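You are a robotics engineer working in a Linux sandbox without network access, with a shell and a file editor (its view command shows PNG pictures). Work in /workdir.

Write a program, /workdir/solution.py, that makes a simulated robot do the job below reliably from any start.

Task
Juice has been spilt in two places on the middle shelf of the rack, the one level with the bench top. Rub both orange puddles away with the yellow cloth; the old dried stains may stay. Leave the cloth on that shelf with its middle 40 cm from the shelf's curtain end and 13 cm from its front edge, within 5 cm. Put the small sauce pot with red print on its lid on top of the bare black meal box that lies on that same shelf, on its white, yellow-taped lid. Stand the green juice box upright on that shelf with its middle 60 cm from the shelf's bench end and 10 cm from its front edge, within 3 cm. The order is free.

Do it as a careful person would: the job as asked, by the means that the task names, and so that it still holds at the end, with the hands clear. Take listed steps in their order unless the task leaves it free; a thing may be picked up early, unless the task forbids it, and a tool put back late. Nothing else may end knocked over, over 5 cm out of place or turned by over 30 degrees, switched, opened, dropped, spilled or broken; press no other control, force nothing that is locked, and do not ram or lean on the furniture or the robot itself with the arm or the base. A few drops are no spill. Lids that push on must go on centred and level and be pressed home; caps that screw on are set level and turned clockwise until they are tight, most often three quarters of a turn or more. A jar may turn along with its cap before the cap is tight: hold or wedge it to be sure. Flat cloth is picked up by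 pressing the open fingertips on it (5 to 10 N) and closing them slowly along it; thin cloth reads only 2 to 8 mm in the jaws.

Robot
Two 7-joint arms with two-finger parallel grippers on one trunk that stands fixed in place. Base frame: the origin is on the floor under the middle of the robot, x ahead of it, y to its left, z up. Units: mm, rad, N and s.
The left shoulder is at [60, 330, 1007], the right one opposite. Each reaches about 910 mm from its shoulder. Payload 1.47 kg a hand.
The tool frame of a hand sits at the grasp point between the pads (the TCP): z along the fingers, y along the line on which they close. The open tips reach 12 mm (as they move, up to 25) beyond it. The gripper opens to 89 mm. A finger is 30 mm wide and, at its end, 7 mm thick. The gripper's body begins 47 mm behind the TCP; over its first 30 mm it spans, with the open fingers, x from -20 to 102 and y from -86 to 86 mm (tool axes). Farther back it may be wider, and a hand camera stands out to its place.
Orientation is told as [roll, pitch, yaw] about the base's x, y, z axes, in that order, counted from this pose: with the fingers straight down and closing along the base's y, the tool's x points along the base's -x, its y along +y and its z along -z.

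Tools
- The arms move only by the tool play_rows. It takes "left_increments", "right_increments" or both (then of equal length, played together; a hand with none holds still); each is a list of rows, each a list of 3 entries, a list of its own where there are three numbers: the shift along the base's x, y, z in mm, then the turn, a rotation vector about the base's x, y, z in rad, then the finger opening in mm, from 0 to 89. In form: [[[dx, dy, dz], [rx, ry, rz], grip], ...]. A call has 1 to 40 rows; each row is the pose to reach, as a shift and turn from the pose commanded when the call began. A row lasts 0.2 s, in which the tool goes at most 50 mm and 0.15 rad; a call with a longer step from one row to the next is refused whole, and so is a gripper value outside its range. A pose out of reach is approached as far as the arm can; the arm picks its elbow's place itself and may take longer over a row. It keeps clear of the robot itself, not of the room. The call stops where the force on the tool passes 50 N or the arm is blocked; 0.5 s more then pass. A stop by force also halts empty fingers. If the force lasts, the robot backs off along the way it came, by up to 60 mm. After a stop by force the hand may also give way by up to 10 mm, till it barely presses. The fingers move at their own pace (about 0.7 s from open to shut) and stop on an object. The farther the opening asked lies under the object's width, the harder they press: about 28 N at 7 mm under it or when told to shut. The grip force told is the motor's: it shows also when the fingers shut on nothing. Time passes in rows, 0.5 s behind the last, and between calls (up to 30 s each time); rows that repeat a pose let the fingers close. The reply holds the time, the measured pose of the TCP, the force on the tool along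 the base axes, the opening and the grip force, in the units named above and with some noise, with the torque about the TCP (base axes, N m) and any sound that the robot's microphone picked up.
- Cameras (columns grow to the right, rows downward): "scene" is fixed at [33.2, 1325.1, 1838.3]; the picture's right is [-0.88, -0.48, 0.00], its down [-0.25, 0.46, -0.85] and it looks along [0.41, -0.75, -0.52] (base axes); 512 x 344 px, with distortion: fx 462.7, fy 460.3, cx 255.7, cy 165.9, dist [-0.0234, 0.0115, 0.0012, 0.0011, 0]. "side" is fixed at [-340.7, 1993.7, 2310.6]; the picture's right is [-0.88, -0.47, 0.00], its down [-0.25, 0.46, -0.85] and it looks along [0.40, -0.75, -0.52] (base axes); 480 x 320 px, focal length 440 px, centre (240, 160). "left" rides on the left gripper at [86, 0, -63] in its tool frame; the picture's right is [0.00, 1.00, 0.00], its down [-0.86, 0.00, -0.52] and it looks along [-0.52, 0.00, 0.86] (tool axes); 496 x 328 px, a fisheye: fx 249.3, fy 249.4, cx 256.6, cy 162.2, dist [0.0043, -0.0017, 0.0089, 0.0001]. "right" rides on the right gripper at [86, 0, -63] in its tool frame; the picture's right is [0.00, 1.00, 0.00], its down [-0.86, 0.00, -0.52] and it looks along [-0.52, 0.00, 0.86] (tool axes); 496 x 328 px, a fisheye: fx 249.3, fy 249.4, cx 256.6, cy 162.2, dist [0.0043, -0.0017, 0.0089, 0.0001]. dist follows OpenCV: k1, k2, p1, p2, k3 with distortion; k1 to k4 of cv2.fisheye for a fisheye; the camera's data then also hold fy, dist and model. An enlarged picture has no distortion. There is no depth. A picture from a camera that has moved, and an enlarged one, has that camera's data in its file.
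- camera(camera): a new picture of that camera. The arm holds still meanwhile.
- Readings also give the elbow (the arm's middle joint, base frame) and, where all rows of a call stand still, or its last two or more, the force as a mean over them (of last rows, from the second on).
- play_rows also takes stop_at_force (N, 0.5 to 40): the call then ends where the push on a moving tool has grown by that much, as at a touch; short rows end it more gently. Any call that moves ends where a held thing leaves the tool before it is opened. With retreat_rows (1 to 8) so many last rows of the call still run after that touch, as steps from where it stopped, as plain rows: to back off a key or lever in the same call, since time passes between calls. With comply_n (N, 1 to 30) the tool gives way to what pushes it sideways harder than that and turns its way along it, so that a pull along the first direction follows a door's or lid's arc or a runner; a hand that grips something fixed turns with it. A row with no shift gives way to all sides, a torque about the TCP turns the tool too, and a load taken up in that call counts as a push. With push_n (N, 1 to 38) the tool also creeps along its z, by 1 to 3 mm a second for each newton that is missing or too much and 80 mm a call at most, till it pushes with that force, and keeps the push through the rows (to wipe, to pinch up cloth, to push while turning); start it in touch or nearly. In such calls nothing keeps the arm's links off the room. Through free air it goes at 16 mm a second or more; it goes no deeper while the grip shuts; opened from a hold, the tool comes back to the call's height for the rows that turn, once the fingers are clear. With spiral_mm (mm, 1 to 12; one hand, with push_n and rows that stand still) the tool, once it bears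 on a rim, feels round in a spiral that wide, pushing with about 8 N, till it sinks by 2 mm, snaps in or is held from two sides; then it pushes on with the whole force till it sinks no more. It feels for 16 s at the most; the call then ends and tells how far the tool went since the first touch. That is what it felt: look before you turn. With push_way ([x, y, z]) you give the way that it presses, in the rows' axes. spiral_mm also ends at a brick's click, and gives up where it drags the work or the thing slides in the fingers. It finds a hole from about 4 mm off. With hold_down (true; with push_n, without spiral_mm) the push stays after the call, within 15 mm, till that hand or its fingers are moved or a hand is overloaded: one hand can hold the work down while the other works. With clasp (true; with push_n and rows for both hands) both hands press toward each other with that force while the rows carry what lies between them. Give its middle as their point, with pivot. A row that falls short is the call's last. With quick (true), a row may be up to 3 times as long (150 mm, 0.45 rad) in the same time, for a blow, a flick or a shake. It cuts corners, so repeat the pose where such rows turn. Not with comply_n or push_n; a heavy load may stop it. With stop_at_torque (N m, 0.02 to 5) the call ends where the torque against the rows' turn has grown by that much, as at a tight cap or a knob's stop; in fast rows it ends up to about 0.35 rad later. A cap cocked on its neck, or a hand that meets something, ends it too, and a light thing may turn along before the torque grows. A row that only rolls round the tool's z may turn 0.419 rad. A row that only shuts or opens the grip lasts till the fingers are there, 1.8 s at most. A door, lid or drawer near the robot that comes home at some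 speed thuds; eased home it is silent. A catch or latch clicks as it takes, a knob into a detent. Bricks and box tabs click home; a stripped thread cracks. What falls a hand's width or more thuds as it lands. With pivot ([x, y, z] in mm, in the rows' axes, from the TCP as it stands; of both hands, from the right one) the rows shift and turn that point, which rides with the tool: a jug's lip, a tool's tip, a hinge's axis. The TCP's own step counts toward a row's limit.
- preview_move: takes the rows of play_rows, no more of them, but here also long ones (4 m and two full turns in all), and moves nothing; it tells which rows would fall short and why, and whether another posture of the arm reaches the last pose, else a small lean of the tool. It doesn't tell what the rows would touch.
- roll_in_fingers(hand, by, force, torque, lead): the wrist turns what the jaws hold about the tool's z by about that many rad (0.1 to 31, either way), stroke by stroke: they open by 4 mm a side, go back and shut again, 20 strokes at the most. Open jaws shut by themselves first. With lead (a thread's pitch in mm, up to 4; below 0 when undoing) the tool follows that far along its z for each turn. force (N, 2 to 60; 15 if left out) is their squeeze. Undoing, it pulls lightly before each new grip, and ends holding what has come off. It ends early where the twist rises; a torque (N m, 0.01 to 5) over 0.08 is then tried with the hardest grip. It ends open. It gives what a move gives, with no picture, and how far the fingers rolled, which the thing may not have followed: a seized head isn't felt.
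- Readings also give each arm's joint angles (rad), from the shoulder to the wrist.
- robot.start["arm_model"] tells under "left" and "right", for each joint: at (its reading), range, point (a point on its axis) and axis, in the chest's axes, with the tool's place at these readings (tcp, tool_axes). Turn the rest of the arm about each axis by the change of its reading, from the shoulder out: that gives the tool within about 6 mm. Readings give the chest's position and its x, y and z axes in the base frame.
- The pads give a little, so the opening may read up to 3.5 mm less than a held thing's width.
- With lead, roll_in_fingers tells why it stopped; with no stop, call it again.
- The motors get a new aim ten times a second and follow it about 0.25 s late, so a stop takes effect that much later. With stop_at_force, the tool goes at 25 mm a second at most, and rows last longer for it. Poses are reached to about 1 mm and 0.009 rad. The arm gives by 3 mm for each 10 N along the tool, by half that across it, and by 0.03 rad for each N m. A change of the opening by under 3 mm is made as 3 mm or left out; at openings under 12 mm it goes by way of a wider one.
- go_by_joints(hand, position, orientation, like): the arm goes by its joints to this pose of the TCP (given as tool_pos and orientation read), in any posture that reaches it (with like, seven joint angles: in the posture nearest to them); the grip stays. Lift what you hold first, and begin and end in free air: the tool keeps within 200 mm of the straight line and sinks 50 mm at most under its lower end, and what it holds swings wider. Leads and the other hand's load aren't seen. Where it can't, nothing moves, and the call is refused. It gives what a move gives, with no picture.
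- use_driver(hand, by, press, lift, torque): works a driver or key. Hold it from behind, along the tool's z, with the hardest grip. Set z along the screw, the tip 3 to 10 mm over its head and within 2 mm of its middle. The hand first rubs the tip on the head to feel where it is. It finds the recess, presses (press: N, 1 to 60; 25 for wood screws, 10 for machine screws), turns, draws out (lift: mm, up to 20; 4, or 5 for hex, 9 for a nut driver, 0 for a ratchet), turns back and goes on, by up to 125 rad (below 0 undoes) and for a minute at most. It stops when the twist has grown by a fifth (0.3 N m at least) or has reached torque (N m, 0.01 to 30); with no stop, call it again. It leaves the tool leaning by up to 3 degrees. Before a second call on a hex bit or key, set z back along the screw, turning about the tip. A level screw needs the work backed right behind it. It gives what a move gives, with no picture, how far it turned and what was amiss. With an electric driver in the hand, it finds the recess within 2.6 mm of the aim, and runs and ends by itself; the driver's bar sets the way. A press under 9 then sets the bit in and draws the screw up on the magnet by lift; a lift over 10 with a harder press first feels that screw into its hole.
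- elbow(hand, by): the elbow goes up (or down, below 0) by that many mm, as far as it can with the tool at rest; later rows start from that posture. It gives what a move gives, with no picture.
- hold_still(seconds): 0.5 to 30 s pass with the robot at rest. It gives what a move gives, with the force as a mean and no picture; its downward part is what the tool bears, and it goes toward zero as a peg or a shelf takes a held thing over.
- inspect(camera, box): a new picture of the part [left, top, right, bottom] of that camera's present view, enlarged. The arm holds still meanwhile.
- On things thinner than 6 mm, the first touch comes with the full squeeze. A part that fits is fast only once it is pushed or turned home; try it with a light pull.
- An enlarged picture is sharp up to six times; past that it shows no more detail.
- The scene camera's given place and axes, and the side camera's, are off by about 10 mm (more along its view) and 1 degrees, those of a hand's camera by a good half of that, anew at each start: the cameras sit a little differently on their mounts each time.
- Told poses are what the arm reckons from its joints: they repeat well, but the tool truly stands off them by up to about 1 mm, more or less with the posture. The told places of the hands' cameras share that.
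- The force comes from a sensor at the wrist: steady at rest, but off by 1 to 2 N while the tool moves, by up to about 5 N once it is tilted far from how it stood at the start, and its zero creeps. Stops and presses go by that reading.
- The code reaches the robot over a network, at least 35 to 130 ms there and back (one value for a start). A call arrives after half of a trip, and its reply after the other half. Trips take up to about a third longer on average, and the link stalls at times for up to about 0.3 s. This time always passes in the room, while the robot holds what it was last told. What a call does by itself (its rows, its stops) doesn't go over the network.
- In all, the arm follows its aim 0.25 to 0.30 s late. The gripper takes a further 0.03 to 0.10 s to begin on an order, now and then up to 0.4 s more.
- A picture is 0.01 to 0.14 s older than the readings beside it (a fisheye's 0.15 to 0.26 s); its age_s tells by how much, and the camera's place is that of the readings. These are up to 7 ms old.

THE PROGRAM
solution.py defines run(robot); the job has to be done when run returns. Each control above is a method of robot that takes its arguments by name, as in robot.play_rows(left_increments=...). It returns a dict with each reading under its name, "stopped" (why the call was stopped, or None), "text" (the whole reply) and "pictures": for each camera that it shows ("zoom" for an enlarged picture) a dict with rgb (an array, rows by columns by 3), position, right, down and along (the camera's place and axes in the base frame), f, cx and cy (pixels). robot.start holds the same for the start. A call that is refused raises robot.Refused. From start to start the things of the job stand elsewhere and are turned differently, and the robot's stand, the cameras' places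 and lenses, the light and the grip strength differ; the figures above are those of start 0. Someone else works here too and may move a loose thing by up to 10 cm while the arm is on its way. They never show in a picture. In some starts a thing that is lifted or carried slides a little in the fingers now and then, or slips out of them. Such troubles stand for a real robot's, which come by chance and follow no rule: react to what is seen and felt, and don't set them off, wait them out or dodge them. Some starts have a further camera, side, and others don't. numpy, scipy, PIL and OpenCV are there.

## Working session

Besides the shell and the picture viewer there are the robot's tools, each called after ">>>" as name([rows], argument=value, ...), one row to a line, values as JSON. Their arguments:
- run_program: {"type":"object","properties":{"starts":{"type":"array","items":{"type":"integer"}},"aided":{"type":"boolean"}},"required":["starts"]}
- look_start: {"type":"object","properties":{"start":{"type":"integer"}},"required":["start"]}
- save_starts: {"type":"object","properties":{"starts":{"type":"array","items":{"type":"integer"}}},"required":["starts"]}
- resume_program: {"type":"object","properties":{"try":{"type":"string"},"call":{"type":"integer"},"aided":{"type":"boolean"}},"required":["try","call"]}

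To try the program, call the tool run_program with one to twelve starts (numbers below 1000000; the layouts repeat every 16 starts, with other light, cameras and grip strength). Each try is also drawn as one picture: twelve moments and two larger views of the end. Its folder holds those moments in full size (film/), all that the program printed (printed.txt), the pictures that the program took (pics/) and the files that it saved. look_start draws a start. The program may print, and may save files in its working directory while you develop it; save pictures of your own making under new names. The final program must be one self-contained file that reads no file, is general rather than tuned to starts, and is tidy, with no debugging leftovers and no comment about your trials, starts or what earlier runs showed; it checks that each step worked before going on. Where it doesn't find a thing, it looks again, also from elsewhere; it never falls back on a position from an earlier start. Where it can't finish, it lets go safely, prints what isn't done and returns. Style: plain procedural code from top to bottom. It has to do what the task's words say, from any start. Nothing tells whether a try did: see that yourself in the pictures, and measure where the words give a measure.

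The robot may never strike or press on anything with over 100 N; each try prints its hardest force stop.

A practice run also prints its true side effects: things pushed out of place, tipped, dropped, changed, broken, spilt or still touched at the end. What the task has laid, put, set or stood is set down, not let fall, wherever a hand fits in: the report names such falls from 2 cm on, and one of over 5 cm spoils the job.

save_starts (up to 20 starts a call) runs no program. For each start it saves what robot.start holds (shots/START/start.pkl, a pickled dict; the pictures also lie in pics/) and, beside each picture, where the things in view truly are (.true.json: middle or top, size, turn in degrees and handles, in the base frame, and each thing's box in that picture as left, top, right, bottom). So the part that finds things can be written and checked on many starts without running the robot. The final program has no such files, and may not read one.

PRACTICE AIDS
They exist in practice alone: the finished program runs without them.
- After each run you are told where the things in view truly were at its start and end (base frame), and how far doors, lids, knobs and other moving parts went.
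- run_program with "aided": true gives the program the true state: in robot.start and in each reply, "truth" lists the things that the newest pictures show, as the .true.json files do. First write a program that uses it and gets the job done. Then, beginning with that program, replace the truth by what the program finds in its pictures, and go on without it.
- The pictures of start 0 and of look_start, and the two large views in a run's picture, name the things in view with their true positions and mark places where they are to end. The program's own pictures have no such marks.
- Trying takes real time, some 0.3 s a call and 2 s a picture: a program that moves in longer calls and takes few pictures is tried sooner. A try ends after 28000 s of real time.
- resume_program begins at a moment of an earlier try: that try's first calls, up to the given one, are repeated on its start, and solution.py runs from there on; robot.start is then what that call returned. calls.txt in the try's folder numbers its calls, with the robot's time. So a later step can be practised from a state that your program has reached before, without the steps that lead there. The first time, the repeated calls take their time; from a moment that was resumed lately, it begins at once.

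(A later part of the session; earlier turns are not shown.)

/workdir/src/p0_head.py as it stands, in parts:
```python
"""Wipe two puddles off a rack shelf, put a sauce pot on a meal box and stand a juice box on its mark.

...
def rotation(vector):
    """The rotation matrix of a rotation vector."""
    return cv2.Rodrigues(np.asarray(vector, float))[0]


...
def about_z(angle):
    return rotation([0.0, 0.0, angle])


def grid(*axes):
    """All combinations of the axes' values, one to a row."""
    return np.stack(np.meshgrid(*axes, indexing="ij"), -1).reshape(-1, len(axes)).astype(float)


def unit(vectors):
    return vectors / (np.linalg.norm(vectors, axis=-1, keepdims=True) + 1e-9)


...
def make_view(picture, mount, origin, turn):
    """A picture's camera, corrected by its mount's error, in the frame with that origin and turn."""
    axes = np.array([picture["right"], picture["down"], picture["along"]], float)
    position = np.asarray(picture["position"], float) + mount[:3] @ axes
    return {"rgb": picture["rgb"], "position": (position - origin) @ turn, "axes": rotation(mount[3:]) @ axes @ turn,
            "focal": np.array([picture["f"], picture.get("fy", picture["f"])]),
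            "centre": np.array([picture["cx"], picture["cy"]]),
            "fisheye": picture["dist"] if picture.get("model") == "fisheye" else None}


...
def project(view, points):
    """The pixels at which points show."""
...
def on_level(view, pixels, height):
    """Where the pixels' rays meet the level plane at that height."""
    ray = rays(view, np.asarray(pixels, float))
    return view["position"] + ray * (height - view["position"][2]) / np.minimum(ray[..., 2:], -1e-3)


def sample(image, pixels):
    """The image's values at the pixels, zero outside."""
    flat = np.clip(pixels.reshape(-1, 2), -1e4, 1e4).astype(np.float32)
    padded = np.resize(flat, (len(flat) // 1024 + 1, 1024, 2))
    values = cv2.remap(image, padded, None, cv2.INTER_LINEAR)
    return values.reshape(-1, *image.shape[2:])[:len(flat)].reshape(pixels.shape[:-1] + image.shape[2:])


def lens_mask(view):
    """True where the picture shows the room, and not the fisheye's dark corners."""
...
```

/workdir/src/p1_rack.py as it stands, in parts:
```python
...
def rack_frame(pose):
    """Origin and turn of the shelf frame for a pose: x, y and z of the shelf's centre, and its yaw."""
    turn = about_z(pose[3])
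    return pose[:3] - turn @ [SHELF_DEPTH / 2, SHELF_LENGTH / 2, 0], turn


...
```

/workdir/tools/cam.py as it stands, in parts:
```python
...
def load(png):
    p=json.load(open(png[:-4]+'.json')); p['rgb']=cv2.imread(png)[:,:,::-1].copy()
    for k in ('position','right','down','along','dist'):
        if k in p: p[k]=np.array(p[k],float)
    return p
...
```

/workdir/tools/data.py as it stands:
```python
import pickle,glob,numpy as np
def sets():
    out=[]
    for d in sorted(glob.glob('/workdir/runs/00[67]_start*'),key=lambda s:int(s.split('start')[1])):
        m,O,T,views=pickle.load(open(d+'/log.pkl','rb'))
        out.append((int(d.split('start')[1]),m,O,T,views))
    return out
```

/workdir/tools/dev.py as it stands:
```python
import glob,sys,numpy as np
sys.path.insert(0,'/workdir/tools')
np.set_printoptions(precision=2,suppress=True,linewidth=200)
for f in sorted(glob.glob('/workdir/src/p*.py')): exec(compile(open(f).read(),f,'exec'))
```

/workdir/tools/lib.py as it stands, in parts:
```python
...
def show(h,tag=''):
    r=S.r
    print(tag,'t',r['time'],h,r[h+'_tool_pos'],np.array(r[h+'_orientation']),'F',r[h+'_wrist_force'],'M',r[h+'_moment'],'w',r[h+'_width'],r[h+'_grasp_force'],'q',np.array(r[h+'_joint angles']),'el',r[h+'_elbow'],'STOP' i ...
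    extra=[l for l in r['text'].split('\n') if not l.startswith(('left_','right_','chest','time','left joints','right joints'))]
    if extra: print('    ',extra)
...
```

View /workdir/v/a.png

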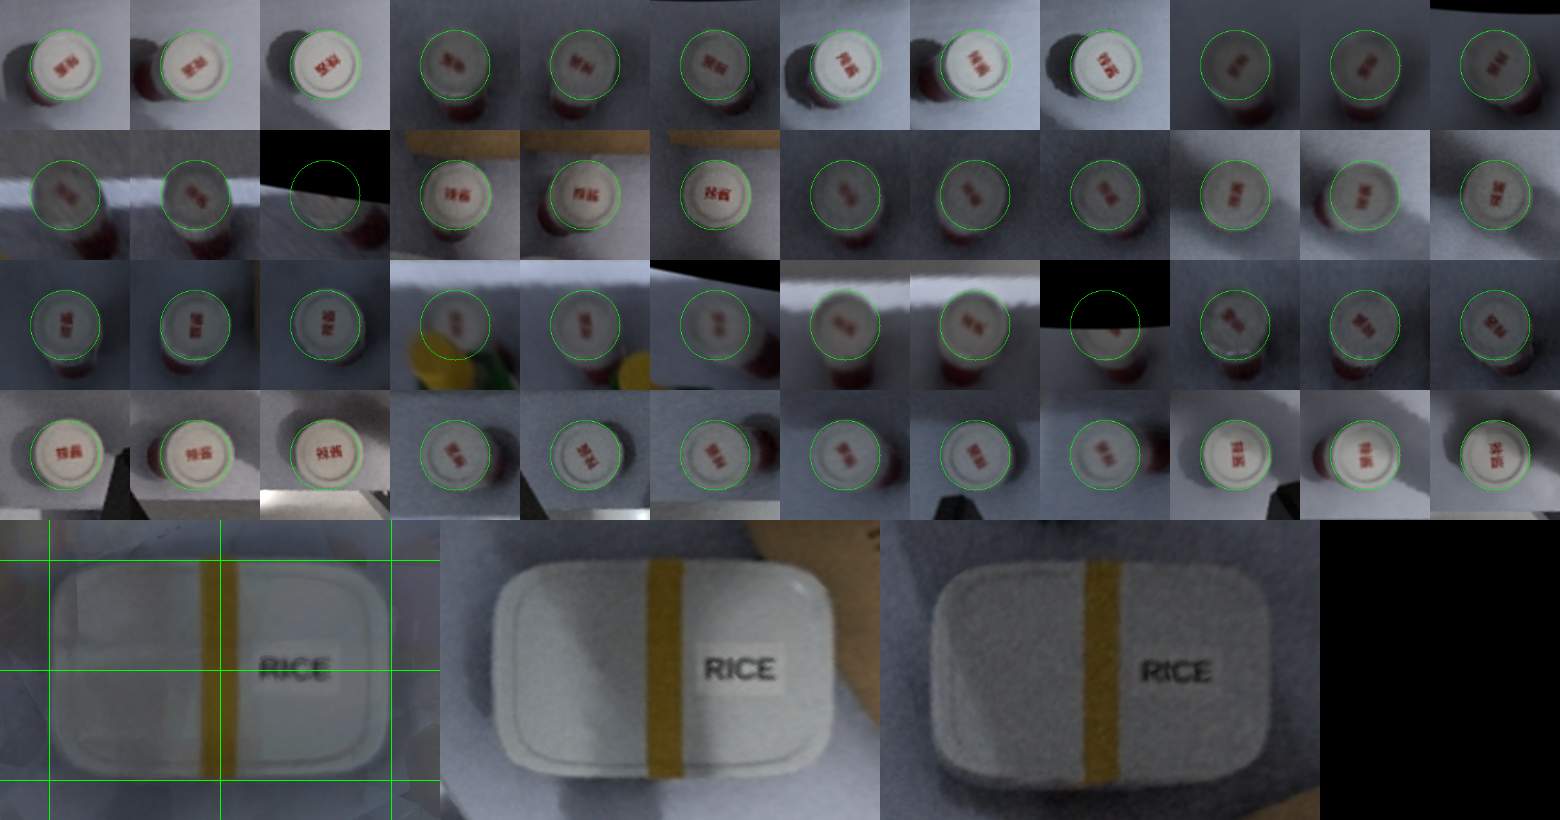

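```bash
cd /workdir
cat > src/p2_arm.py <<'E'


# ---------------------------------------------------------------- the arms' shape and kinematics

FINGERS_DOWN = np.diag([-1.0, 1.0, -1.0])


def tool_axes(yaw, pitch, roll=0.0, camera_ahead=True):
    """Fingers down, swung forward by pitch and sideways by roll, heading along yaw."""
    return (about_z(yaw) @ rotation([0, -pitch, 0]) @ rotation([roll, 0, 0])
            @ about_z(np.pi * camera_ahead) @ FINGERS_DOWN)


def tip_reach(opening):
    """How far the fingertips stand out beyond the TCP."""
    return np.sqrt(55.0 ** 2 - (opening / 2 - 9) ** 2) - 30


def hand_spheres(opening):
    """Spheres (x, y, z, radius in the tool frame) that cover the fingers, the gripper and its camera."""
    half, tip, shut = opening / 2, tip_reach(opening), 89 - opening
    finger = np.vstack([grid([-12.5, 0, 12.5], [half + 3.5], tip - np.array([3.5, 15, 28, 40]), [3.5]),
                        grid([-7, 7], [half + 8], tip - np.array([17, 32, 46]), [7]),
                        np.linspace([0, half + 14, tip - 50, 10], [0, 78 - 0.3 * shut, -72 + 0.3 * shut, 9], 4),
                        [[0, 62 - 0.15 * shut, -85 + 0.1 * shut, 9]]])
    return np.vstack([finger, finger * [1, -1, 1, 1],
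                      grid([-16, 16], [-45, -15, 15, 45], [-56], [8]), grid([0], [-29, 0, 29], [-74], [26]),
                      grid([0], [-22, 22], [-105], [32]), grid([0], [-13, 13], [-140], [38]),
                      grid([-48], [-20, 0, 20], [-98, -117], [13]), grid([0], [0], [-180, -220, -262], [44]),
                      [[55, 0, -120, 9], [72, 0, -108, 9], [95, 0, -87, 21]]])


def placed(spheres, position, axes):
    return np.c_[position + spheres[:, :3] @ axes.T, spheres[:, 3]]


def forward(hand, joints):
    """The TCP, the tool's axes, and a point and the axis of each joint."""
    model = state["model"][hand]
    turn, shift = state["turn"].T, (state["chest"] - state["origin"]) @ state["turn"]
    points, axes = np.empty((7, 3)), np.empty((7, 3))
    for k, (point, axis, angle) in enumerate(zip(model["point"], model["axis"], joints - model["at"])):
        points[k], axes[k] = turn @ point + shift, turn @ axis
        turn = turn @ rotation(axis * angle)
        shift = points[k] - turn @ point
    return turn @ model["tcp"] + shift, turn @ model["tool_axes"].T, points, axes


def inverse(hand, joints, position, axes, rounds=8):
    """The joints at a pose, reached by the least motion as the arm does it; None if it is out of reach."""
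    limits = state["model"][hand]["range"]
    for _ in range(rounds):
        tcp, tool, points, hinges = forward(hand, joints)
        error = np.append((position - tcp) / 300, cv2.Rodrigues(axes @ tool.T)[0])
        if np.abs(error).max() < 1e-3:
            return joints if np.all((joints > limits[:, 0] + 0.04) & (joints < limits[:, 1] - 0.04)) else None
        jacobian = np.vstack([np.cross(hinges, tcp - points).T / 300, hinges.T])
        step = jacobian.T @ np.linalg.solve(jacobian @ jacobian.T + 1e-4 * np.eye(6), error)
        joints = joints + step * min(1.0, 0.4 / np.abs(step).max())
    return None


def link_spheres(hand, joints):
    """Spheres that cover the arm from the shoulder to the wrist."""
    _, _, points, hinges = forward(hand, joints)
    shoulder, elbow, wrist = points[0], points[3], points[4]
    forearm = hinges[4] * np.sign(hinges[4] @ (elbow - wrist))
    housing = wrist + 0.6 * (points[6] - wrist - (points[6] - wrist) @ hinges[6] * hinges[6])
    centres = np.vstack([np.linspace(shoulder, elbow, 4), wrist + np.outer([250, 185, 120, 60], forearm),
                         wrist + np.outer([-25, 25], hinges[5]), housing])
    return np.c_[centres, [70, 70, 70, 75, 65, 60, 58, 55, 50, 50, 54]]


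def arm_spheres(hand, joints, opening):
    return np.vstack([link_spheres(hand, joints), placed(hand_spheres(opening), *forward(hand, joints)[:2])])


def load_arm_model(start):
    state["chest"] = np.array(start["chest position"], float)
    state["model"] = {hand: {key: np.array(value, float) for key, value in start["arm_model"][hand].items()}
                      for hand in HANDS}
    for model in state["model"].values():
        model["axis"] = unit(model["axis"])
E
cat > src/p3_things.py <<'E'


# ---------------------------------------------------------------- finding the things

POT_RADIUS, POT_HEIGHT = 27.0, 32.0
MEAL_BOX = np.array([171.0, 110.0, 50.0])
JUICE, JUICE_CAP = np.array([38.0, 48.0, 110.0]), np.array([13.5, 121.0])
BAG = np.array([135.0, 205.0, 270.0])


def ramp(values, low, high):
    return np.float32(np.clip((values - low) / (high - low), 0, 1))


def paint_spheres(view, spheres, mask, grow):
    """Mark in the mask where the spheres show."""
    offsets = spheres[:, :3] - view["position"]
    distance = np.linalg.norm(offsets, axis=1)
    ahead = (offsets @ view["axes"][2] > 0.35 * distance) & (distance > spheres[:, 3] + 20)
    for sphere, sight in zip(spheres[ahead], offsets[ahead]):
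        across = unit(np.cross(sight, view["axes"][0]))
        ring = circle(sphere[3] + grow, 0, 12)[:, :2] @ [across, unit(np.cross(sight, across))]
        paint_hull(view, sphere[:3] + ring, mask)


def paint_hull(view, points, mask):
    """Mark in the mask where the hull of the points shows."""
    ahead = unit(points - view["position"]) @ view["axes"][2] > 0.1
    if ahead.sum() > 2:
        cv2.fillConvexPoly(mask, cv2.convexHull(np.int32(project(view, points[ahead]).round())), 1)


def add_colours(view, robot_spheres):
    """Add to a view how well each pixel fits each colour, and which pixels the robot leaves free."""
    hidden = np.uint8(~lens_mask(view))
    paint_spheres(view, robot_spheres, hidden, 5.0)
    view["free"] = np.float32(1 - hidden)
    rgb = cv2.GaussianBlur(view["rgb"].astype(np.float32), (0, 0), 0.9)
    logs = np.log(rgb + 4)
    tones = np.dstack([logs[..., 0] - logs[..., 1], logs[..., 1] - logs[..., 2], logs.mean(2)])
    pixels = project(view, grid(np.arange(10, SHELF_DEPTH, 10), np.arange(10, SHELF_LENGTH, 10), [0]))
    shelf = sample(tones, pixels)[sample(view["free"], pixels) > 0.99]
    grey = shelf[(np.abs(shelf[:, 0]) < 0.25) & (np.abs(shelf[:, 1] + 0.08) < 0.25)]
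    view["tones"] = tones - (np.median(grey, 0) if len(grey) > 30 else np.median(tones[hidden == 0], 0))
    warm, yellow, light = view["tones"].transpose(2, 0, 1)
    red = ramp(warm - 0.9 * np.maximum(yellow - 0.05, 0), 0.05, 0.2)
    green = ramp(-warm + 0.3 * np.minimum(yellow, 0.5), 0.15, 0.35) * ramp(yellow, -0.05, 0.1)
    amber = ramp(yellow, 0.45, 0.8) * ramp(warm - 0.085 * yellow, -0.04, 0.03) * ramp(yellow, 2.1, 1.8)
    view["colours"] = {
        "red": red, "green": green, "amber": amber,
        "print": red * ramp(light, -0.95, -0.55),
        "carton": np.maximum(green, red),
        "white": ramp(np.hypot(warm, 0.8 * (yellow - 0.05)), 0.2, 0.09) * ramp(light, -0.65, -0.3),
        "brown": ramp(warm, 0.07, 0.14) * ramp(yellow, 0.17, 0.27) * ramp(yellow, 0.8, 0.6),
        "cloth": ramp(yellow - 3.5 * np.abs(warm - 0.1), 0.9, 1.3)}
    return view


def circle(radius, height, count=16):
    angles = np.arange(count) * 2 * np.pi / count
    return np.c_[radius * np.cos(angles), radius * np.sin(angles), np.full(count, float(height))]


def patch(colour, points, *normals):
    """Points that show a colour (or with "not", any other) when the camera lies on the side of all normals."""
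    return colour, points, [np.broadcast_to(normal, points.shape) for normal in normals]


def mirrored(points):
    """The points and their mirror images across the thing's two upright middle planes."""
    return np.vstack([points * [x, y, 1] for x in (1, -1) for y in (1, -1)])


def outward(points, axis):
    return np.sign(points) * np.eye(3)[axis]


def pot_looks():
    wall = np.vstack([circle(19.5, 5), circle(20.5, 11)])
    return [patch("print", np.vstack([circle(2, 32, 4), circle(5, 32, 8)]), UP),
            patch("white", np.vstack([circle(15, 32), circle(22, 32)]), UP),
            patch("not red", circle(13, 32), UP),
            patch("red", wall, unit(wall * [1, 1, 0]) - 0.55 * UP)]


def meal_box_looks():
    lengthwise = np.linspace(4, 52, 7)
    ends, beyond = mirrored(grid([2, 6], [48, 52], [50])), mirrored(grid([2, 6], [58, 62], [50]))
    return [patch("amber", mirrored(grid([2, 6], lengthwise, [50])), UP),
            patch("amber", ends, UP),
            patch("not amber", mirrored(grid([12], lengthwise, [50])), UP),
            patch("not amber", beyond, UP, -outward(beyond, 1)),
            patch("white", mirrored(grid([22, 48, 72], [18, 38], [50])), UP)]


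def juice_looks():
    x, y, top = JUICE * [0.5, 0.5, 1]
    face = mirrored(grid([x], [y - 10, y - 3], [6, 20, 35, 50, 65, top - 6]))
    roof = mirrored(grid([3, x - 3], [y - 3], [top]))
    rim = np.vstack([mirrored(grid([x + 4], [4, 12, y - 3], [top])), mirrored(grid([3, 9, x - 3], [y + 4], [top]))])
    beside = mirrored(grid([x], [y + 4], [10, 35, 60, 85, top - 4]))
    behind = mirrored(grid([x + 4], [y], [10, 35, 60, 85, top - 4]))
    below = mirrored(grid([x], [4, 12, y - 3], [-5]))
    rim_side = (np.abs(rim) > [x, y, top]) * np.sign(rim)
    return [patch("amber", np.vstack([circle(4, 120, 4), circle(10, 120, 12)]), UP),
            patch("carton", face, outward(face, 0)),
            patch("green", roof, UP),
            patch("not carton", np.vstack([rim, beside, behind, below]),
                  np.vstack([0 * rim + UP, outward(beside, 0), outward(behind, 1), outward(below, 0)]),
                  np.vstack([-rim_side, -outward(beside, 1), -outward(behind, 0), 0 * below + UP]))]


def bag_looks():
    x, y, _ = BAG / 2
    face = mirrored(grid([x], [20, 60, y - 12], [8, 30, 60]))
    side = mirrored(grid([15, x - 15], [y], [8, 30, 60]))
    around = np.vstack([mirrored(grid([x + 6], [20, 60, y - 8], [0])), mirrored(grid([15, x - 15], [y + 6], [0]))])
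    beside = mirrored(grid([x], [y + 7], [8, 30, 60]))
    return [patch("brown", np.vstack([face, side]), np.vstack([outward(face, 0), outward(side, 1)])),
            patch("not brown", around, (np.abs(around) > [x, y, 1]) * np.sign(around)),
            patch("not brown", beside, outward(beside, 0), -outward(beside, 1))]


# For each thing: its looks, the colour that points to it, where on it that colour sits, and its turn of symmetry.
LOOKS = {"pot": (pot_looks(), "print", [0, 0, POT_HEIGHT], 0.0),
         "meal box": (meal_box_looks(), "amber", [0, 0, MEAL_BOX[2]], np.pi),
         "juice": (juice_looks(), "amber", [0, 0, JUICE_CAP[1]], np.pi),
         "bag": (bag_looks(), "brown", [0, 0, 20], np.pi)}


def likeness(view, name, positions, turns):
    """How well the thing in each of these poses agrees with the view, from 0 to 1."""
    eyes = np.einsum("nij,ni->nj", turns, view["position"] - positions)
    logs, patches = 0.0, LOOKS[name][0]
    for colour, points, normals in patches:
        pixels = project(view, positions[:, None] + points @ turns.transpose(0, 2, 1))
        sight = unit(eyes[:, None] - points)
        weight = sample(view["free"], pixels)
        for normal in normals:
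            weight = weight * ramp(np.sum(sight * normal, -1), 0.0, 0.15)
        value = sample(view["colours"][colour.split()[-1]], pixels)
        value = 1 - value if colour.startswith("not") else value
        doubt = 0.03 * len(points)
        unseen = 0.1 if patches[0][1] is points else 0.6
        logs = logs + np.log((np.sum(weight * value, 1) + doubt * unseen) / (np.sum(weight, 1) + doubt) + 0.01)
    return np.exp(logs / len(patches))


def yaw_turns(yaws):
    return Rotation.from_rotvec(np.outer(yaws, UP)).as_matrix()


def locate(view, name, level=0.0):
    """The best fit of a thing that stands at that level: (likeness, position of its foot, axes)."""
    _, colour, anchor, symmetry = LOOKS[name]
    step = 20.0 if name == "bag" else 5.0
    lines, columns = np.nonzero(view["colours"][colour] * view["free"] > 0.5)
    spots = on_level(view, np.c_[columns, lines], level + anchor[2])[:, :2]
    spots = spots[np.all((spots > -10) & (spots < [SHELF_DEPTH, SHELF_LENGTH]), 1)]
    spots = np.unique((spots / step).round(), axis=0) * step
    if not len(spots):
        return 0.0, None, None
    spots = spots[::len(spots) // 1500 + 1]
    yaws = np.arange(0, symmetry, np.pi / 16) if symmetry else [0.0]
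    poses = np.c_[np.repeat(spots, len(yaws), 0), np.tile(yaws, len(spots))]
    steps = np.array([step, step, np.pi / 16 * (symmetry > 0)])
    nudges = np.unique(grid(*[[-1, 0, 1]] * 3) * steps, axis=0)
    for scale in (0.8, 0.6, 0.4, 0.3, 0.2, 0.1, 0.0):
        positions, turns = np.c_[poses[:, :2], np.full(len(poses), level)], yaw_turns(poses[:, 2])
        scores = likeness(view, name, positions, turns)
        best = np.argsort(-scores)[:8]
        poses = (poses[best, None] + scale * nudges).reshape(-1, 3)
    return scores[best[0]], positions[best[0]], turns[best[0]]
E
cat > tools/t_loc.py <<'E'
from dev import *
from data import sets
import pickle,time
cal=pickle.load(open('/workdir/v/cal.pkl','rb')); D=sets()
names={'pot':'chilli sauce pot','meal box':'taped box of rice','juice':'juice box','bag':None}
rows={}; tt={n:0 for n in names}
for s,m,O,T,V in D:
    state['origin'],state['turn']=org,turn=rack_frame(cal[s][0]); load_arm_model({'arm_model':m,'chest position':[0,0,1007]})
    for i,(tag,h,r,p) in enumerate(V[2:]):
        sph=np.vstack([arm_spheres(k,np.array(r[k+'_joint angles']),r[k+'_width']) for k in HANDS])
        v=add_colours(make_view(p,cal[s][1][h],org,turn),sph)
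        for n,tn in names.items():
            t=time.time(); sc,pos,R=locate(v,n); tt[n]+=time.time()-t
            if pos is None: continue
            true=(np.array(T[tn]['centre'])-org)@turn if tn else np.array([293,137.5,0])
            ty=np.radians(T[tn]['yaw'])-cal[s][0][3]+(np.pi/2 if n=='juice' else 0) if tn else 0
            dy=(np.arctan2(R[1,0],R[0,0])-ty+np.pi/2)%np.pi-np.pi/2 if n!='pot' else 0
            rows.setdefault((n,h,tag),[]).append([s,sc,*(pos-true)[:2],np.degrees(dy)])
print(tt)
for k in sorted(rows):
    a=np.array(rows[k]); ok=np.hypot(a[:,2],a[:,3])<15
    if ok.any(): print(k,'n',ok.sum(),'score',a[ok,1].min().round(2),np.median(a[ok,1]).round(2),'mean',a[ok,2:].mean(0),'max',np.abs(a[ok,2:]).max(0),'false',[(int(x[0]),round(float(x[1]),2)) for x in a[~ok] if x[1]>.5])
    else: print(k,'false',a[:,1].max())
E
python3 tools/t_loc.py
```

```text
{'pot': 1.9151723384857178, 'meal box': 45.37206053733826, 'juice': 29.65041971206665, 'bag': 12.304322242736816}
('bag', 'left', 'cloth') false 0.7999646663665771
('bag', 'left', 'look') false 0.8732770681381226
('bag', 'left', 'look2') n 5 score 0.88 0.92 mean [ 5.  -2.7 -1.8] max [7.  9.5 4.5] false [(16, 0.87), (17, 0.85), (19, 0.85), (20, 0.89), (22, 0.87), (23, 0.87), (25, 0.87), (26, 0.95), (29, 0.84), (30, 0.87), (31, 0.86)]
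('bag', 'right', 'juice') false 0.8928698897361755
('bag', 'right', 'look') n 16 score 0.94 0.96 mean [ 8.25  2.88 -2.39] max [11.    5.5   3.38] false []
('bag', 'right', 'look2') n 15 score 0.9 0.94 mean [ 5.8  -6.3  -0.38] max [7.   7.5  2.25] false [(24, 0.91)]
('bag', 'right', 'look3') n 16 score 0.96 0.96 mean [ 6.38  1.62 -1.2 ] max [9.   4.5  2.25] false []
('juice', 'left', 'cloth') false 0.38635510206222534
('juice', 'left', 'look') n 2 score 0.71 0.72 mean [-5.39  8.07 29.16] max [ 9.75 11.05 30.2 ] false []
('juice', 'left', 'look2') n 16 score 0.71 0.74 mean [-1.5   0.63 11.6 ] max [10.09  5.55 23.73] false []
('juice', 'right', 'juice') n 16 score 0.82 0.86 mean [ 3.62 -1.15  0.7 ] max [7.29 5.7  6.92] false []
('juice', 'right', 'look') n 16 score 0.7 0.73 mean [ 2.59 -5.24 -4.71] max [ 4.92  8.96 10.11] false []
('juice', 'right', 'look2') n 16 score 0.81 0.84 mean [ 2.43 -1.37 -2.88] max [3.98 3.2  4.68] false []
('juice', 'right', 'look3') n 15 score 0.73 0.74 mean [ -3.01 -10.29 -19.96] max [ 5.08 12.94 23.6 ] false [(26, 0.73)]
('meal box', 'left', 'cloth') false 0.651665985584259
('meal box', 'left', 'look') n 1 score 0.79 0.79 mean [-3.64  2.68 -6.05] max [3.64 2.68 6.05] false [(16, 0.66), (17, 0.64), (18, 0.64), (19, 0.66), (21, 0.65), (22, 0.65), (23, 0.66), (24, 0.8), (25, 0.64), (26, 0.66), (27, 0.65), (28, 0.65), (29, 0.66), (30, 0.65), (31, 0.65)]
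('meal box', 'left', 'look2') n 8 score 0.77 0.87 mean [-0.88  0.37  0.05] max [2.49 7.62 1.86] false [(17, 0.71), (19, 0.73), (21, 0.71), (25, 0.71), (26, 0.74), (27, 0.74), (29, 0.82), (30, 0.73)]
('meal box', 'right', 'juice') n 9 score 0.85 0.96 mean [0.92 1.   0.27] max [ 2.94 12.25  1.26] false [(16, 0.79), (18, 0.89), (19, 0.88), (21, 0.79), (23, 0.78), (28, 0.77), (30, 0.79)]
('meal box', 'right', 'look') n 16 score 0.86 0.98 mean [ 0.8  -1.14  0.24] max [2.44 2.7  1.21] false []
('meal box', 'right', 'look2') n 15 score 0.84 0.97 mean [-0.28  0.37  0.14] max [2.46 3.96 2.04] false [(28, 0.98)]
('meal box', 'right', 'look3') n 16 score 0.83 0.98 mean [ 1.17 -1.7   0.03] max [2.51 4.2  1.21] false []
('pot', 'left', 'cloth') n 2 score 0.91 0.94 mean [-1.96 -0.78  0.  ] max [2.77 1.03 0.  ] false [(29, 0.56), (31, 0.52)]
('pot', 'left', 'look') n 3 score 0.77 0.79 mean [-0.68 -0.17  0.  ] max [1.13 1.47 0.  ] false []
('pot', 'left', 'look2') n 8 score 0.39 0.87 mean [-1.04 -2.42  0.  ] max [4.79 5.96 0.  ] false []
('pot', 'right', 'juice') n 12 score 0.77 0.94 mean [-0.2  -1.27  0.  ] max [9.07 4.38 0.  ] false [(16, 0.54), (18, 0.52), (28, 0.5)]
('pot', 'right', 'look') n 16 score 0.59 0.91 mean [ 1.25 -0.94  0.  ] max [4.73 4.71 0.  ] false []
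('pot', 'right', 'look2') n 16 score 0.81 0.93 mean [ 0.13 -0.07  0.  ] max [2.73 4.21 0.  ] false []
('pot', 'right', 'look3') n 14 score 0.83 0.87 mean [ 0.6  -1.62  0.  ] max [3.55 5.71 0.  ] false []
```

```bash
cd /workdir && ls -la . src tools v runs | head -120
```

```text
.:
total 44
drwxr-xr-x  9 agent agent 4096 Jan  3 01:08 .
drwxr-xr-x 22 root  root  4096 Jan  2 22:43 ..
drwxr-xr-x  2 agent agent 4096 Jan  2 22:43 pics
drwxr-xr-x 22 agent agent 4096 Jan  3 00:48 runs
drwxr-xr-x 18 agent agent 4096 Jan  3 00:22 shots
-rw-r--r--  1 agent agent 1277 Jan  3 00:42 solution.py
drwxr-xr-x  2 agent agent 4096 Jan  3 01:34 src
drwxr-xr-x  3 agent agent 4096 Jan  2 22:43 start0
drwxr-xr-x  3 agent agent 4096 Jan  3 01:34 tools
drwxr-xr-x  2 agent agent 4096 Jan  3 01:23 v

runs:
total 88
drwxr-xr-x 22 agent agent 4096 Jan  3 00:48 .
drwxr-xr-x  9 agent agent 4096 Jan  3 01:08 ..
drwxr-xr-x  4 agent agent 4096 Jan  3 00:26 002_start0
drwxr-xr-x  4 agent agent 4096 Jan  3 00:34 003_start0
drwxr-xr-x  4 agent agent 4096 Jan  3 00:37 004_start9
drwxr-xr-x  4 agent agent 4096 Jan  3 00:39 005_start9
drwxr-xr-x  4 agent agent 4096 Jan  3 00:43 006_start16
drwxr-xr-x  4 agent agent 4096 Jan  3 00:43 006_start17
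drwxr-xr-x  4 agent agent 4096 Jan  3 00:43 006_start18
drwxr-xr-x  4 agent agent 4096 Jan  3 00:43 006_start19
drwxr-xr-x  4 agent agent 4096 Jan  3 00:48 007_start20
drwxr-xr-x  4 agent agent 4096 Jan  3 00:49 007_start21
drwxr-xr-x  4 agent agent 4096 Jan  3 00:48 007_start22
drwxr-xr-x  4 agent agent 4096 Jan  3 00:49 007_start23
drwxr-xr-x  4 agent agent 4096 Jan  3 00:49 007_start24
drwxr-xr-x  4 agent agent 4096 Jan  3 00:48 007_start25
drwxr-xr-x  4 agent agent 4096 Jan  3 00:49 007_start26
drwxr-xr-x  4 agent agent 4096 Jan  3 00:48 007_start27
drwxr-xr-x  4 agent agent 4096 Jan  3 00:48 007_start28
drwxr-xr-x  4 agent agent 4096 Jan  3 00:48 007_start29
drwxr-xr-x  4 agent agent 4096 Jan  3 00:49 007_start30
drwxr-xr-x  4 agent agent 4096 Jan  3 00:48 007_start31

src:
total 44
drwxr-xr-x 2 agent agent 4096 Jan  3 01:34 .
drwxr-xr-x 9 agent agent 4096 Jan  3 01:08 ..
-rw-r--r-- 1 agent agent 4255 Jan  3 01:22 p0_head.py
-rw-r--r-- 1 agent agent 5879 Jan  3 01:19 p1_rack.py
-rw-r--r-- 1 agent agent 4199 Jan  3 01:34 p2_arm.py
-rw-r--r-- 1 agent agent 8685 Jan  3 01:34 p3_things.py

tools:
total 64
drwxr-xr-x 3 agent agent 4096 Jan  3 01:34 .
drwxr-xr-x 9 agent agent 4096 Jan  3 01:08 ..
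drwxr-xr-x 2 agent agent 4096 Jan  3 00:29 __pycache__
-rw-r--r-- 1 agent agent 2409 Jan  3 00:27 cam.py
-rw-r--r-- 1 agent agent 1277 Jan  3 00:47 collect.py
-rw-r--r-- 1 agent agent  286 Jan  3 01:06 data.py
-rw-r--r-- 1 agent agent  214 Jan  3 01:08 dev.py
-rw-r--r-- 1 agent agent  877 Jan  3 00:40 iktest.py
-rw-r--r-- 1 agent agent 3335 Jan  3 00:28 lib.py
-rw-r--r-- 1 agent agent  746 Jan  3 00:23 mont.py
-rw-r--r-- 1 agent agent  531 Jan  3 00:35 pics.py
-rw-r--r-- 1 agent agent  570 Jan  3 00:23 summ.py
-rw-r--r-- 1 agent agent 2671 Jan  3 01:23 t_col.py
-rw-r--r-- 1 agent agent 2949 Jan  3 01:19 t_geo.py
-rw-r--r-- 1 agent agent 1450 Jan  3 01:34 t_loc.py
-rw-r--r-- 1 agent agent  571 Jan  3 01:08 t_rack.py

v:
total 13600
drwxr-xr-x 2 agent agent    4096 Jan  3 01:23 .
drwxr-xr-x 9 agent agent    4096 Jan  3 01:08 ..
-rw-r--r-- 1 agent agent 1272695 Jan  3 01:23 a.png
-rw-r--r-- 1 agent agent  898809 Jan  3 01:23 b.png
-rw-r--r-- 1 agent agent    3813 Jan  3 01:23 cal.pkl
-rw-r--r-- 1 agent agent    3813 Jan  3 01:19 caltrue.pkl
-rw-r--r-- 1 agent agent 3621534 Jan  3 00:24 left.png
-rw-r--r-- 1 agent agent 3760885 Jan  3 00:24 right.png
-rw-r--r-- 1 agent agent 4344366 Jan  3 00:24 scene.png
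```

```bash
cd /workdir && cat src/p0_head.py src/p1_rack.py
```

```text
"""Wipe two puddles off a rack shelf, put a sauce pot on a meal box and stand a juice box on its mark.

The rack is found first. From then on everything is reckoned in the shelf frame (mm):
x runs from the front edge to the back, y from the bench end to the curtain end, z up from the shelf.
"""
import cv2
import numpy as np
from scipy import ndimage
from scipy.spatial.transform import Rotation

HANDS = ("left", "right")
UP = np.array([0.0, 0.0, 1.0])

# The rack.
SHELF_DEPTH, SHELF_LENGTH, SHELF_HEIGHT = 420.0, 1200.0, 909.0
LIP, POST, INSET, HEADROOM, LOWER_SHELF = 35.0, 40.0, 1.5, 400.0, -433.0

state = {"origin": np.zeros(3), "turn": np.eye(3), "mount": {hand: np.zeros(6) for hand in HANDS}}


# ---------------------------------------------------------------- geometry

def rotation(vector):
    """The rotation matrix of a rotation vector."""
    return cv2.Rodrigues(np.asarray(vector, float))[0]


def rotation_vector(matrix):
    return Rotation.from_matrix(matrix).as_rotvec()


def about_z(angle):
    return rotation([0.0, 0.0, angle])


def grid(*axes):
    """All combinations of the axes' values, one to a row."""
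    return np.stack(np.meshgrid(*axes, indexing="ij"), -1).reshape(-1, len(axes)).astype(float)


def unit(vectors):
    return vectors / (np.linalg.norm(vectors, axis=-1, keepdims=True) + 1e-9)


# ---------------------------------------------------------------- cameras

def make_view(picture, mount, origin, turn):
    """A picture's camera, corrected by its mount's error, in the frame with that origin and turn."""
    axes = np.array([picture["right"], picture["down"], picture["along"]], float)
    position = np.asarray(picture["position"], float) + mount[:3] @ axes
    return {"rgb": picture["rgb"], "position": (position - origin) @ turn, "axes": rotation(mount[3:]) @ axes @ turn,
            "focal": np.array([picture["f"], picture.get("fy", picture["f"])]),
            "centre": np.array([picture["cx"], picture["cy"]]),
            "fisheye": picture["dist"] if picture.get("model") == "fisheye" else None}


def fisheye_stretch(view, angle):
    k, square = view["fisheye"], angle * angle
    return 1 + square * (k[0] + square * (k[1] + square * (k[2] + square * k[3])))


def project(view, points):
    """The pixels at which points show."""
    local = (points - view["position"]) @ view["axes"].T
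    if view["fisheye"] is None:
        scale = 1 / np.maximum(local[..., 2], 1e-3)
    else:
        radius = np.hypot(local[..., 0], local[..., 1]) + 1e-9
        angle = np.arctan2(radius, local[..., 2])
        scale = angle * fisheye_stretch(view, angle) / radius
    return view["centre"] + view["focal"] * local[..., :2] * scale[..., None]


def rays(view, pixels):
    """The directions in which pixels look."""
    flat = (pixels - view["centre"]) / view["focal"]
    radius = np.linalg.norm(flat, axis=-1, keepdims=True) + 1e-9
    angle = np.arctan(radius)
    if view["fisheye"] is not None:
        for _ in range(8):
            angle = radius / fisheye_stretch(view, angle)
    return np.concatenate([flat / radius * np.sin(angle), np.cos(angle)], -1) @ view["axes"]


def on_level(view, pixels, height):
    """Where the pixels' rays meet the level plane at that height."""
    ray = rays(view, np.asarray(pixels, float))
    return view["position"] + ray * (height - view["position"][2]) / np.minimum(ray[..., 2:], -1e-3)


def sample(image, pixels):
    """The image's values at the pixels, zero outside."""
    flat = np.clip(pixels.reshape(-1, 2), -1e4, 1e4).astype(np.float32)
    padded = np.resize(flat, (len(flat) // 1024 + 1, 1024, 2))
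    values = cv2.remap(image, padded, None, cv2.INTER_LINEAR)
    return values.reshape(-1, *image.shape[2:])[:len(flat)].reshape(pixels.shape[:-1] + image.shape[2:])


def lens_mask(view):
    """True where the picture shows the room, and not the fisheye's dark corners."""
    height, width = view["rgb"].shape[:2]
    columns, lines = np.meshgrid(np.arange(width), np.arange(height))
    inside = (columns > 1) & (lines > 1) & (columns < width - 2) & (lines < height - 2)
    if view["fisheye"] is not None:
        inside &= np.hypot(columns - view["centre"][0], lines - view["centre"][1]) < 1.05 * view["focal"][0]
    return inside


# ---------------------------------------------------------------- finding the rack

def rack_edges():
    """Short pieces of the rack's edges: their middles, directions, and the way to their brighter side."""
    along, deep = np.array([0.0, 1.0, 0.0]), np.array([1.0, 0.0, 0.0])
    lines = [((INSET, 60, 0), along, SHELF_LENGTH - 120, deep),
             ((INSET, 60, -LIP), along, SHELF_LENGTH - 120, UP),
             ((SHELF_DEPTH - INSET, 60, 0), along, SHELF_LENGTH - 120, -deep),
             ((INSET, 60, LOWER_SHELF), along, SHELF_LENGTH - 120, deep)]
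    for end, inward in ((0, along), (SHELF_LENGTH, -along)):
        lines += [((60, end, 0) + INSET * inward, deep, SHELF_DEPTH - 120, inward), ((0, end, -600), UP, 800, inward)]
    pieces = [(np.array(start) + way * step, way, bright, k) for k, (start, way, length, bright) in enumerate(lines)
              for step in np.arange(10, length, 20)]
    return [np.array(column, float) for column in zip(*pieces)]


def brightness(view, blur):
    return cv2.GaussianBlur(np.log(view["rgb"].mean(2, dtype=np.float32) + 8), (0, 0), blur)


def edge_normals(view, middles, ways, bright):
    """Where edge pieces show, and their normals in the picture, toward the brighter side."""
    pixels = project(view, middles)
    normals = unit(project(view, middles + ways) - pixels)[..., ::-1] * [1, -1]
    side = np.sum(normals * (project(view, middles + bright) - pixels), -1, keepdims=True)
    return pixels, normals * np.sign(side)


def rack_frame(pose):
    """Origin and turn of the shelf frame for a pose: x, y and z of the shelf's centre, and its yaw."""
    turn = about_z(pose[3])
    return pose[:3] - turn @ [SHELF_DEPTH / 2, SHELF_LENGTH / 2, 0], turn


def search_rack(pictures):
    """The rack's rough pose: the one whose edges meet the most contrast in the pictures."""
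    middles, ways, bright, _ = rack_edges()
    middles, ways, bright = middles[::3] - [SHELF_DEPTH / 2, SHELF_LENGTH / 2, 0], ways[::3], bright[::3]
    slopes = []
    for _, picture in pictures:
        view = make_view(picture, np.zeros(6), np.zeros(3), np.eye(3))
        level = brightness(view, 2.0)
        slope = np.dstack(np.gradient(level)[::-1])
        slope = slope / (np.linalg.norm(slope, axis=2, keepdims=True) + 0.02)
        clear = ndimage.binary_erosion(lens_mask(view) & (level > np.median(level) - 0.8), iterations=3)
        slopes.append((view, np.float32(slope * clear[..., None])))
    best_score, best = -np.inf, None
    for yaw in np.arange(-0.3, 0.31, 0.025):
        turn = about_z(yaw)
        centres = grid(np.arange(560, 1000, 12), np.arange(-300, 700, 25), [SHELF_HEIGHT])
        score = np.zeros(len(centres))
        for view, slope in slopes:
            pixels, normals = edge_normals(view, centres[:, None] + middles @ turn.T, ways @ turn.T, bright @ turn.T)
            score += np.sum(np.maximum(np.sum(sample(slope, pixels) * normals, -1), 0) ** 3, 1)
        if score.max() > best_score:
            best_score, best = score.max(), np.append(centres[score.argmax()], yaw)
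    return best, best_score / (len(middles) * len(pictures))


def fit_rack(pictures, pose):
    """Fit the rack's pose and both hand cameras' mounts to the edges in the pictures."""
    middles, ways, bright, kind = rack_edges()
    spread = np.array([60, 60, 2, 0.05] + [5, 5, 5, 0.009, 0.009, 0.009] * 2)
    prior = np.concatenate([pose[:2], [SHELF_HEIGHT, pose[3]], np.zeros(12)])
    offsets = np.arange(-24, 24.1, 0.5)

    def views_at(values):
        mounts = dict(zip(HANDS, values[4:].reshape(2, 6)))
        return [make_view(picture, mounts[hand], *rack_frame(values[:4])) for hand, picture in pictures]

    levels = [brightness(view, 0.8) for view in views_at(prior)]
    masks = [np.float32(ndimage.binary_erosion(lens_mask(view) & (level > np.median(level) - 1.1), iterations=2))
             for view, level in zip(views_at(prior), levels)]
    values = prior.copy()
    for widths in ((7, 6, 5, 4, 3, 2.5), (3, 2, 1.5, 1.2, 1.0)):
        nudged = [views_at(values + 0.01 * step) for step in np.diag(spread)]
        profiles, slopes, kinds = [], [], []
        for index, view in enumerate(views_at(values)):
            pixels, normals = edge_normals(view, middles, ways, bright)
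            strip = (project(view, middles[:, None] + ways[:, None] * np.linspace(-8, 8, 5)[:, None])[:, :, None]
                     + offsets[:, None] * normals[:, None, None])
            rise = np.gradient(sample(levels[index], strip).mean(1), offsets, axis=1)
            rise = np.maximum(rise, -0.3 * rise) * (sample(masks[index], strip).min(1) > 0.99)
            peaks = rise * (rise >= ndimage.maximum_filter1d(rise, 5, axis=1))
            shown = sample(masks[index], pixels) > 0.99
            profiles.append(((peaks / (peaks + 0.03)) ** 2)[shown])
            slopes.append(np.stack([np.sum((project(other[index], middles) - pixels) * normals, 1) / 0.01
                                    for other in nudged], 1)[shown])
            kinds.append(np.c_[np.full(len(kind), index), kind][shown])
        profiles, slopes = np.concatenate(profiles), np.concatenate(slopes)
        change, known = np.zeros(len(values)), (prior - values) / spread
        for width in np.repeat(widths, 6):
            match = profiles * np.exp(-0.5 * ((offsets - (slopes @ change)[:, None]) / width) ** 2)
            total = match.sum(1) + 1e-9
            weight = total / (total + 0.15) / (2 * width ** 2)
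            change = np.linalg.solve(slopes.T * weight @ slopes + np.eye(len(values)),
                                     slopes.T * weight @ (match @ offsets / total) + known)
        values = values + change * spread
    state["debug"] = (np.concatenate(kinds), match @ offsets / total - slopes @ change, total)
    return values[:4], dict(zip(HANDS, values[4:].reshape(2, 6))), np.mean(total > 0.1)
```

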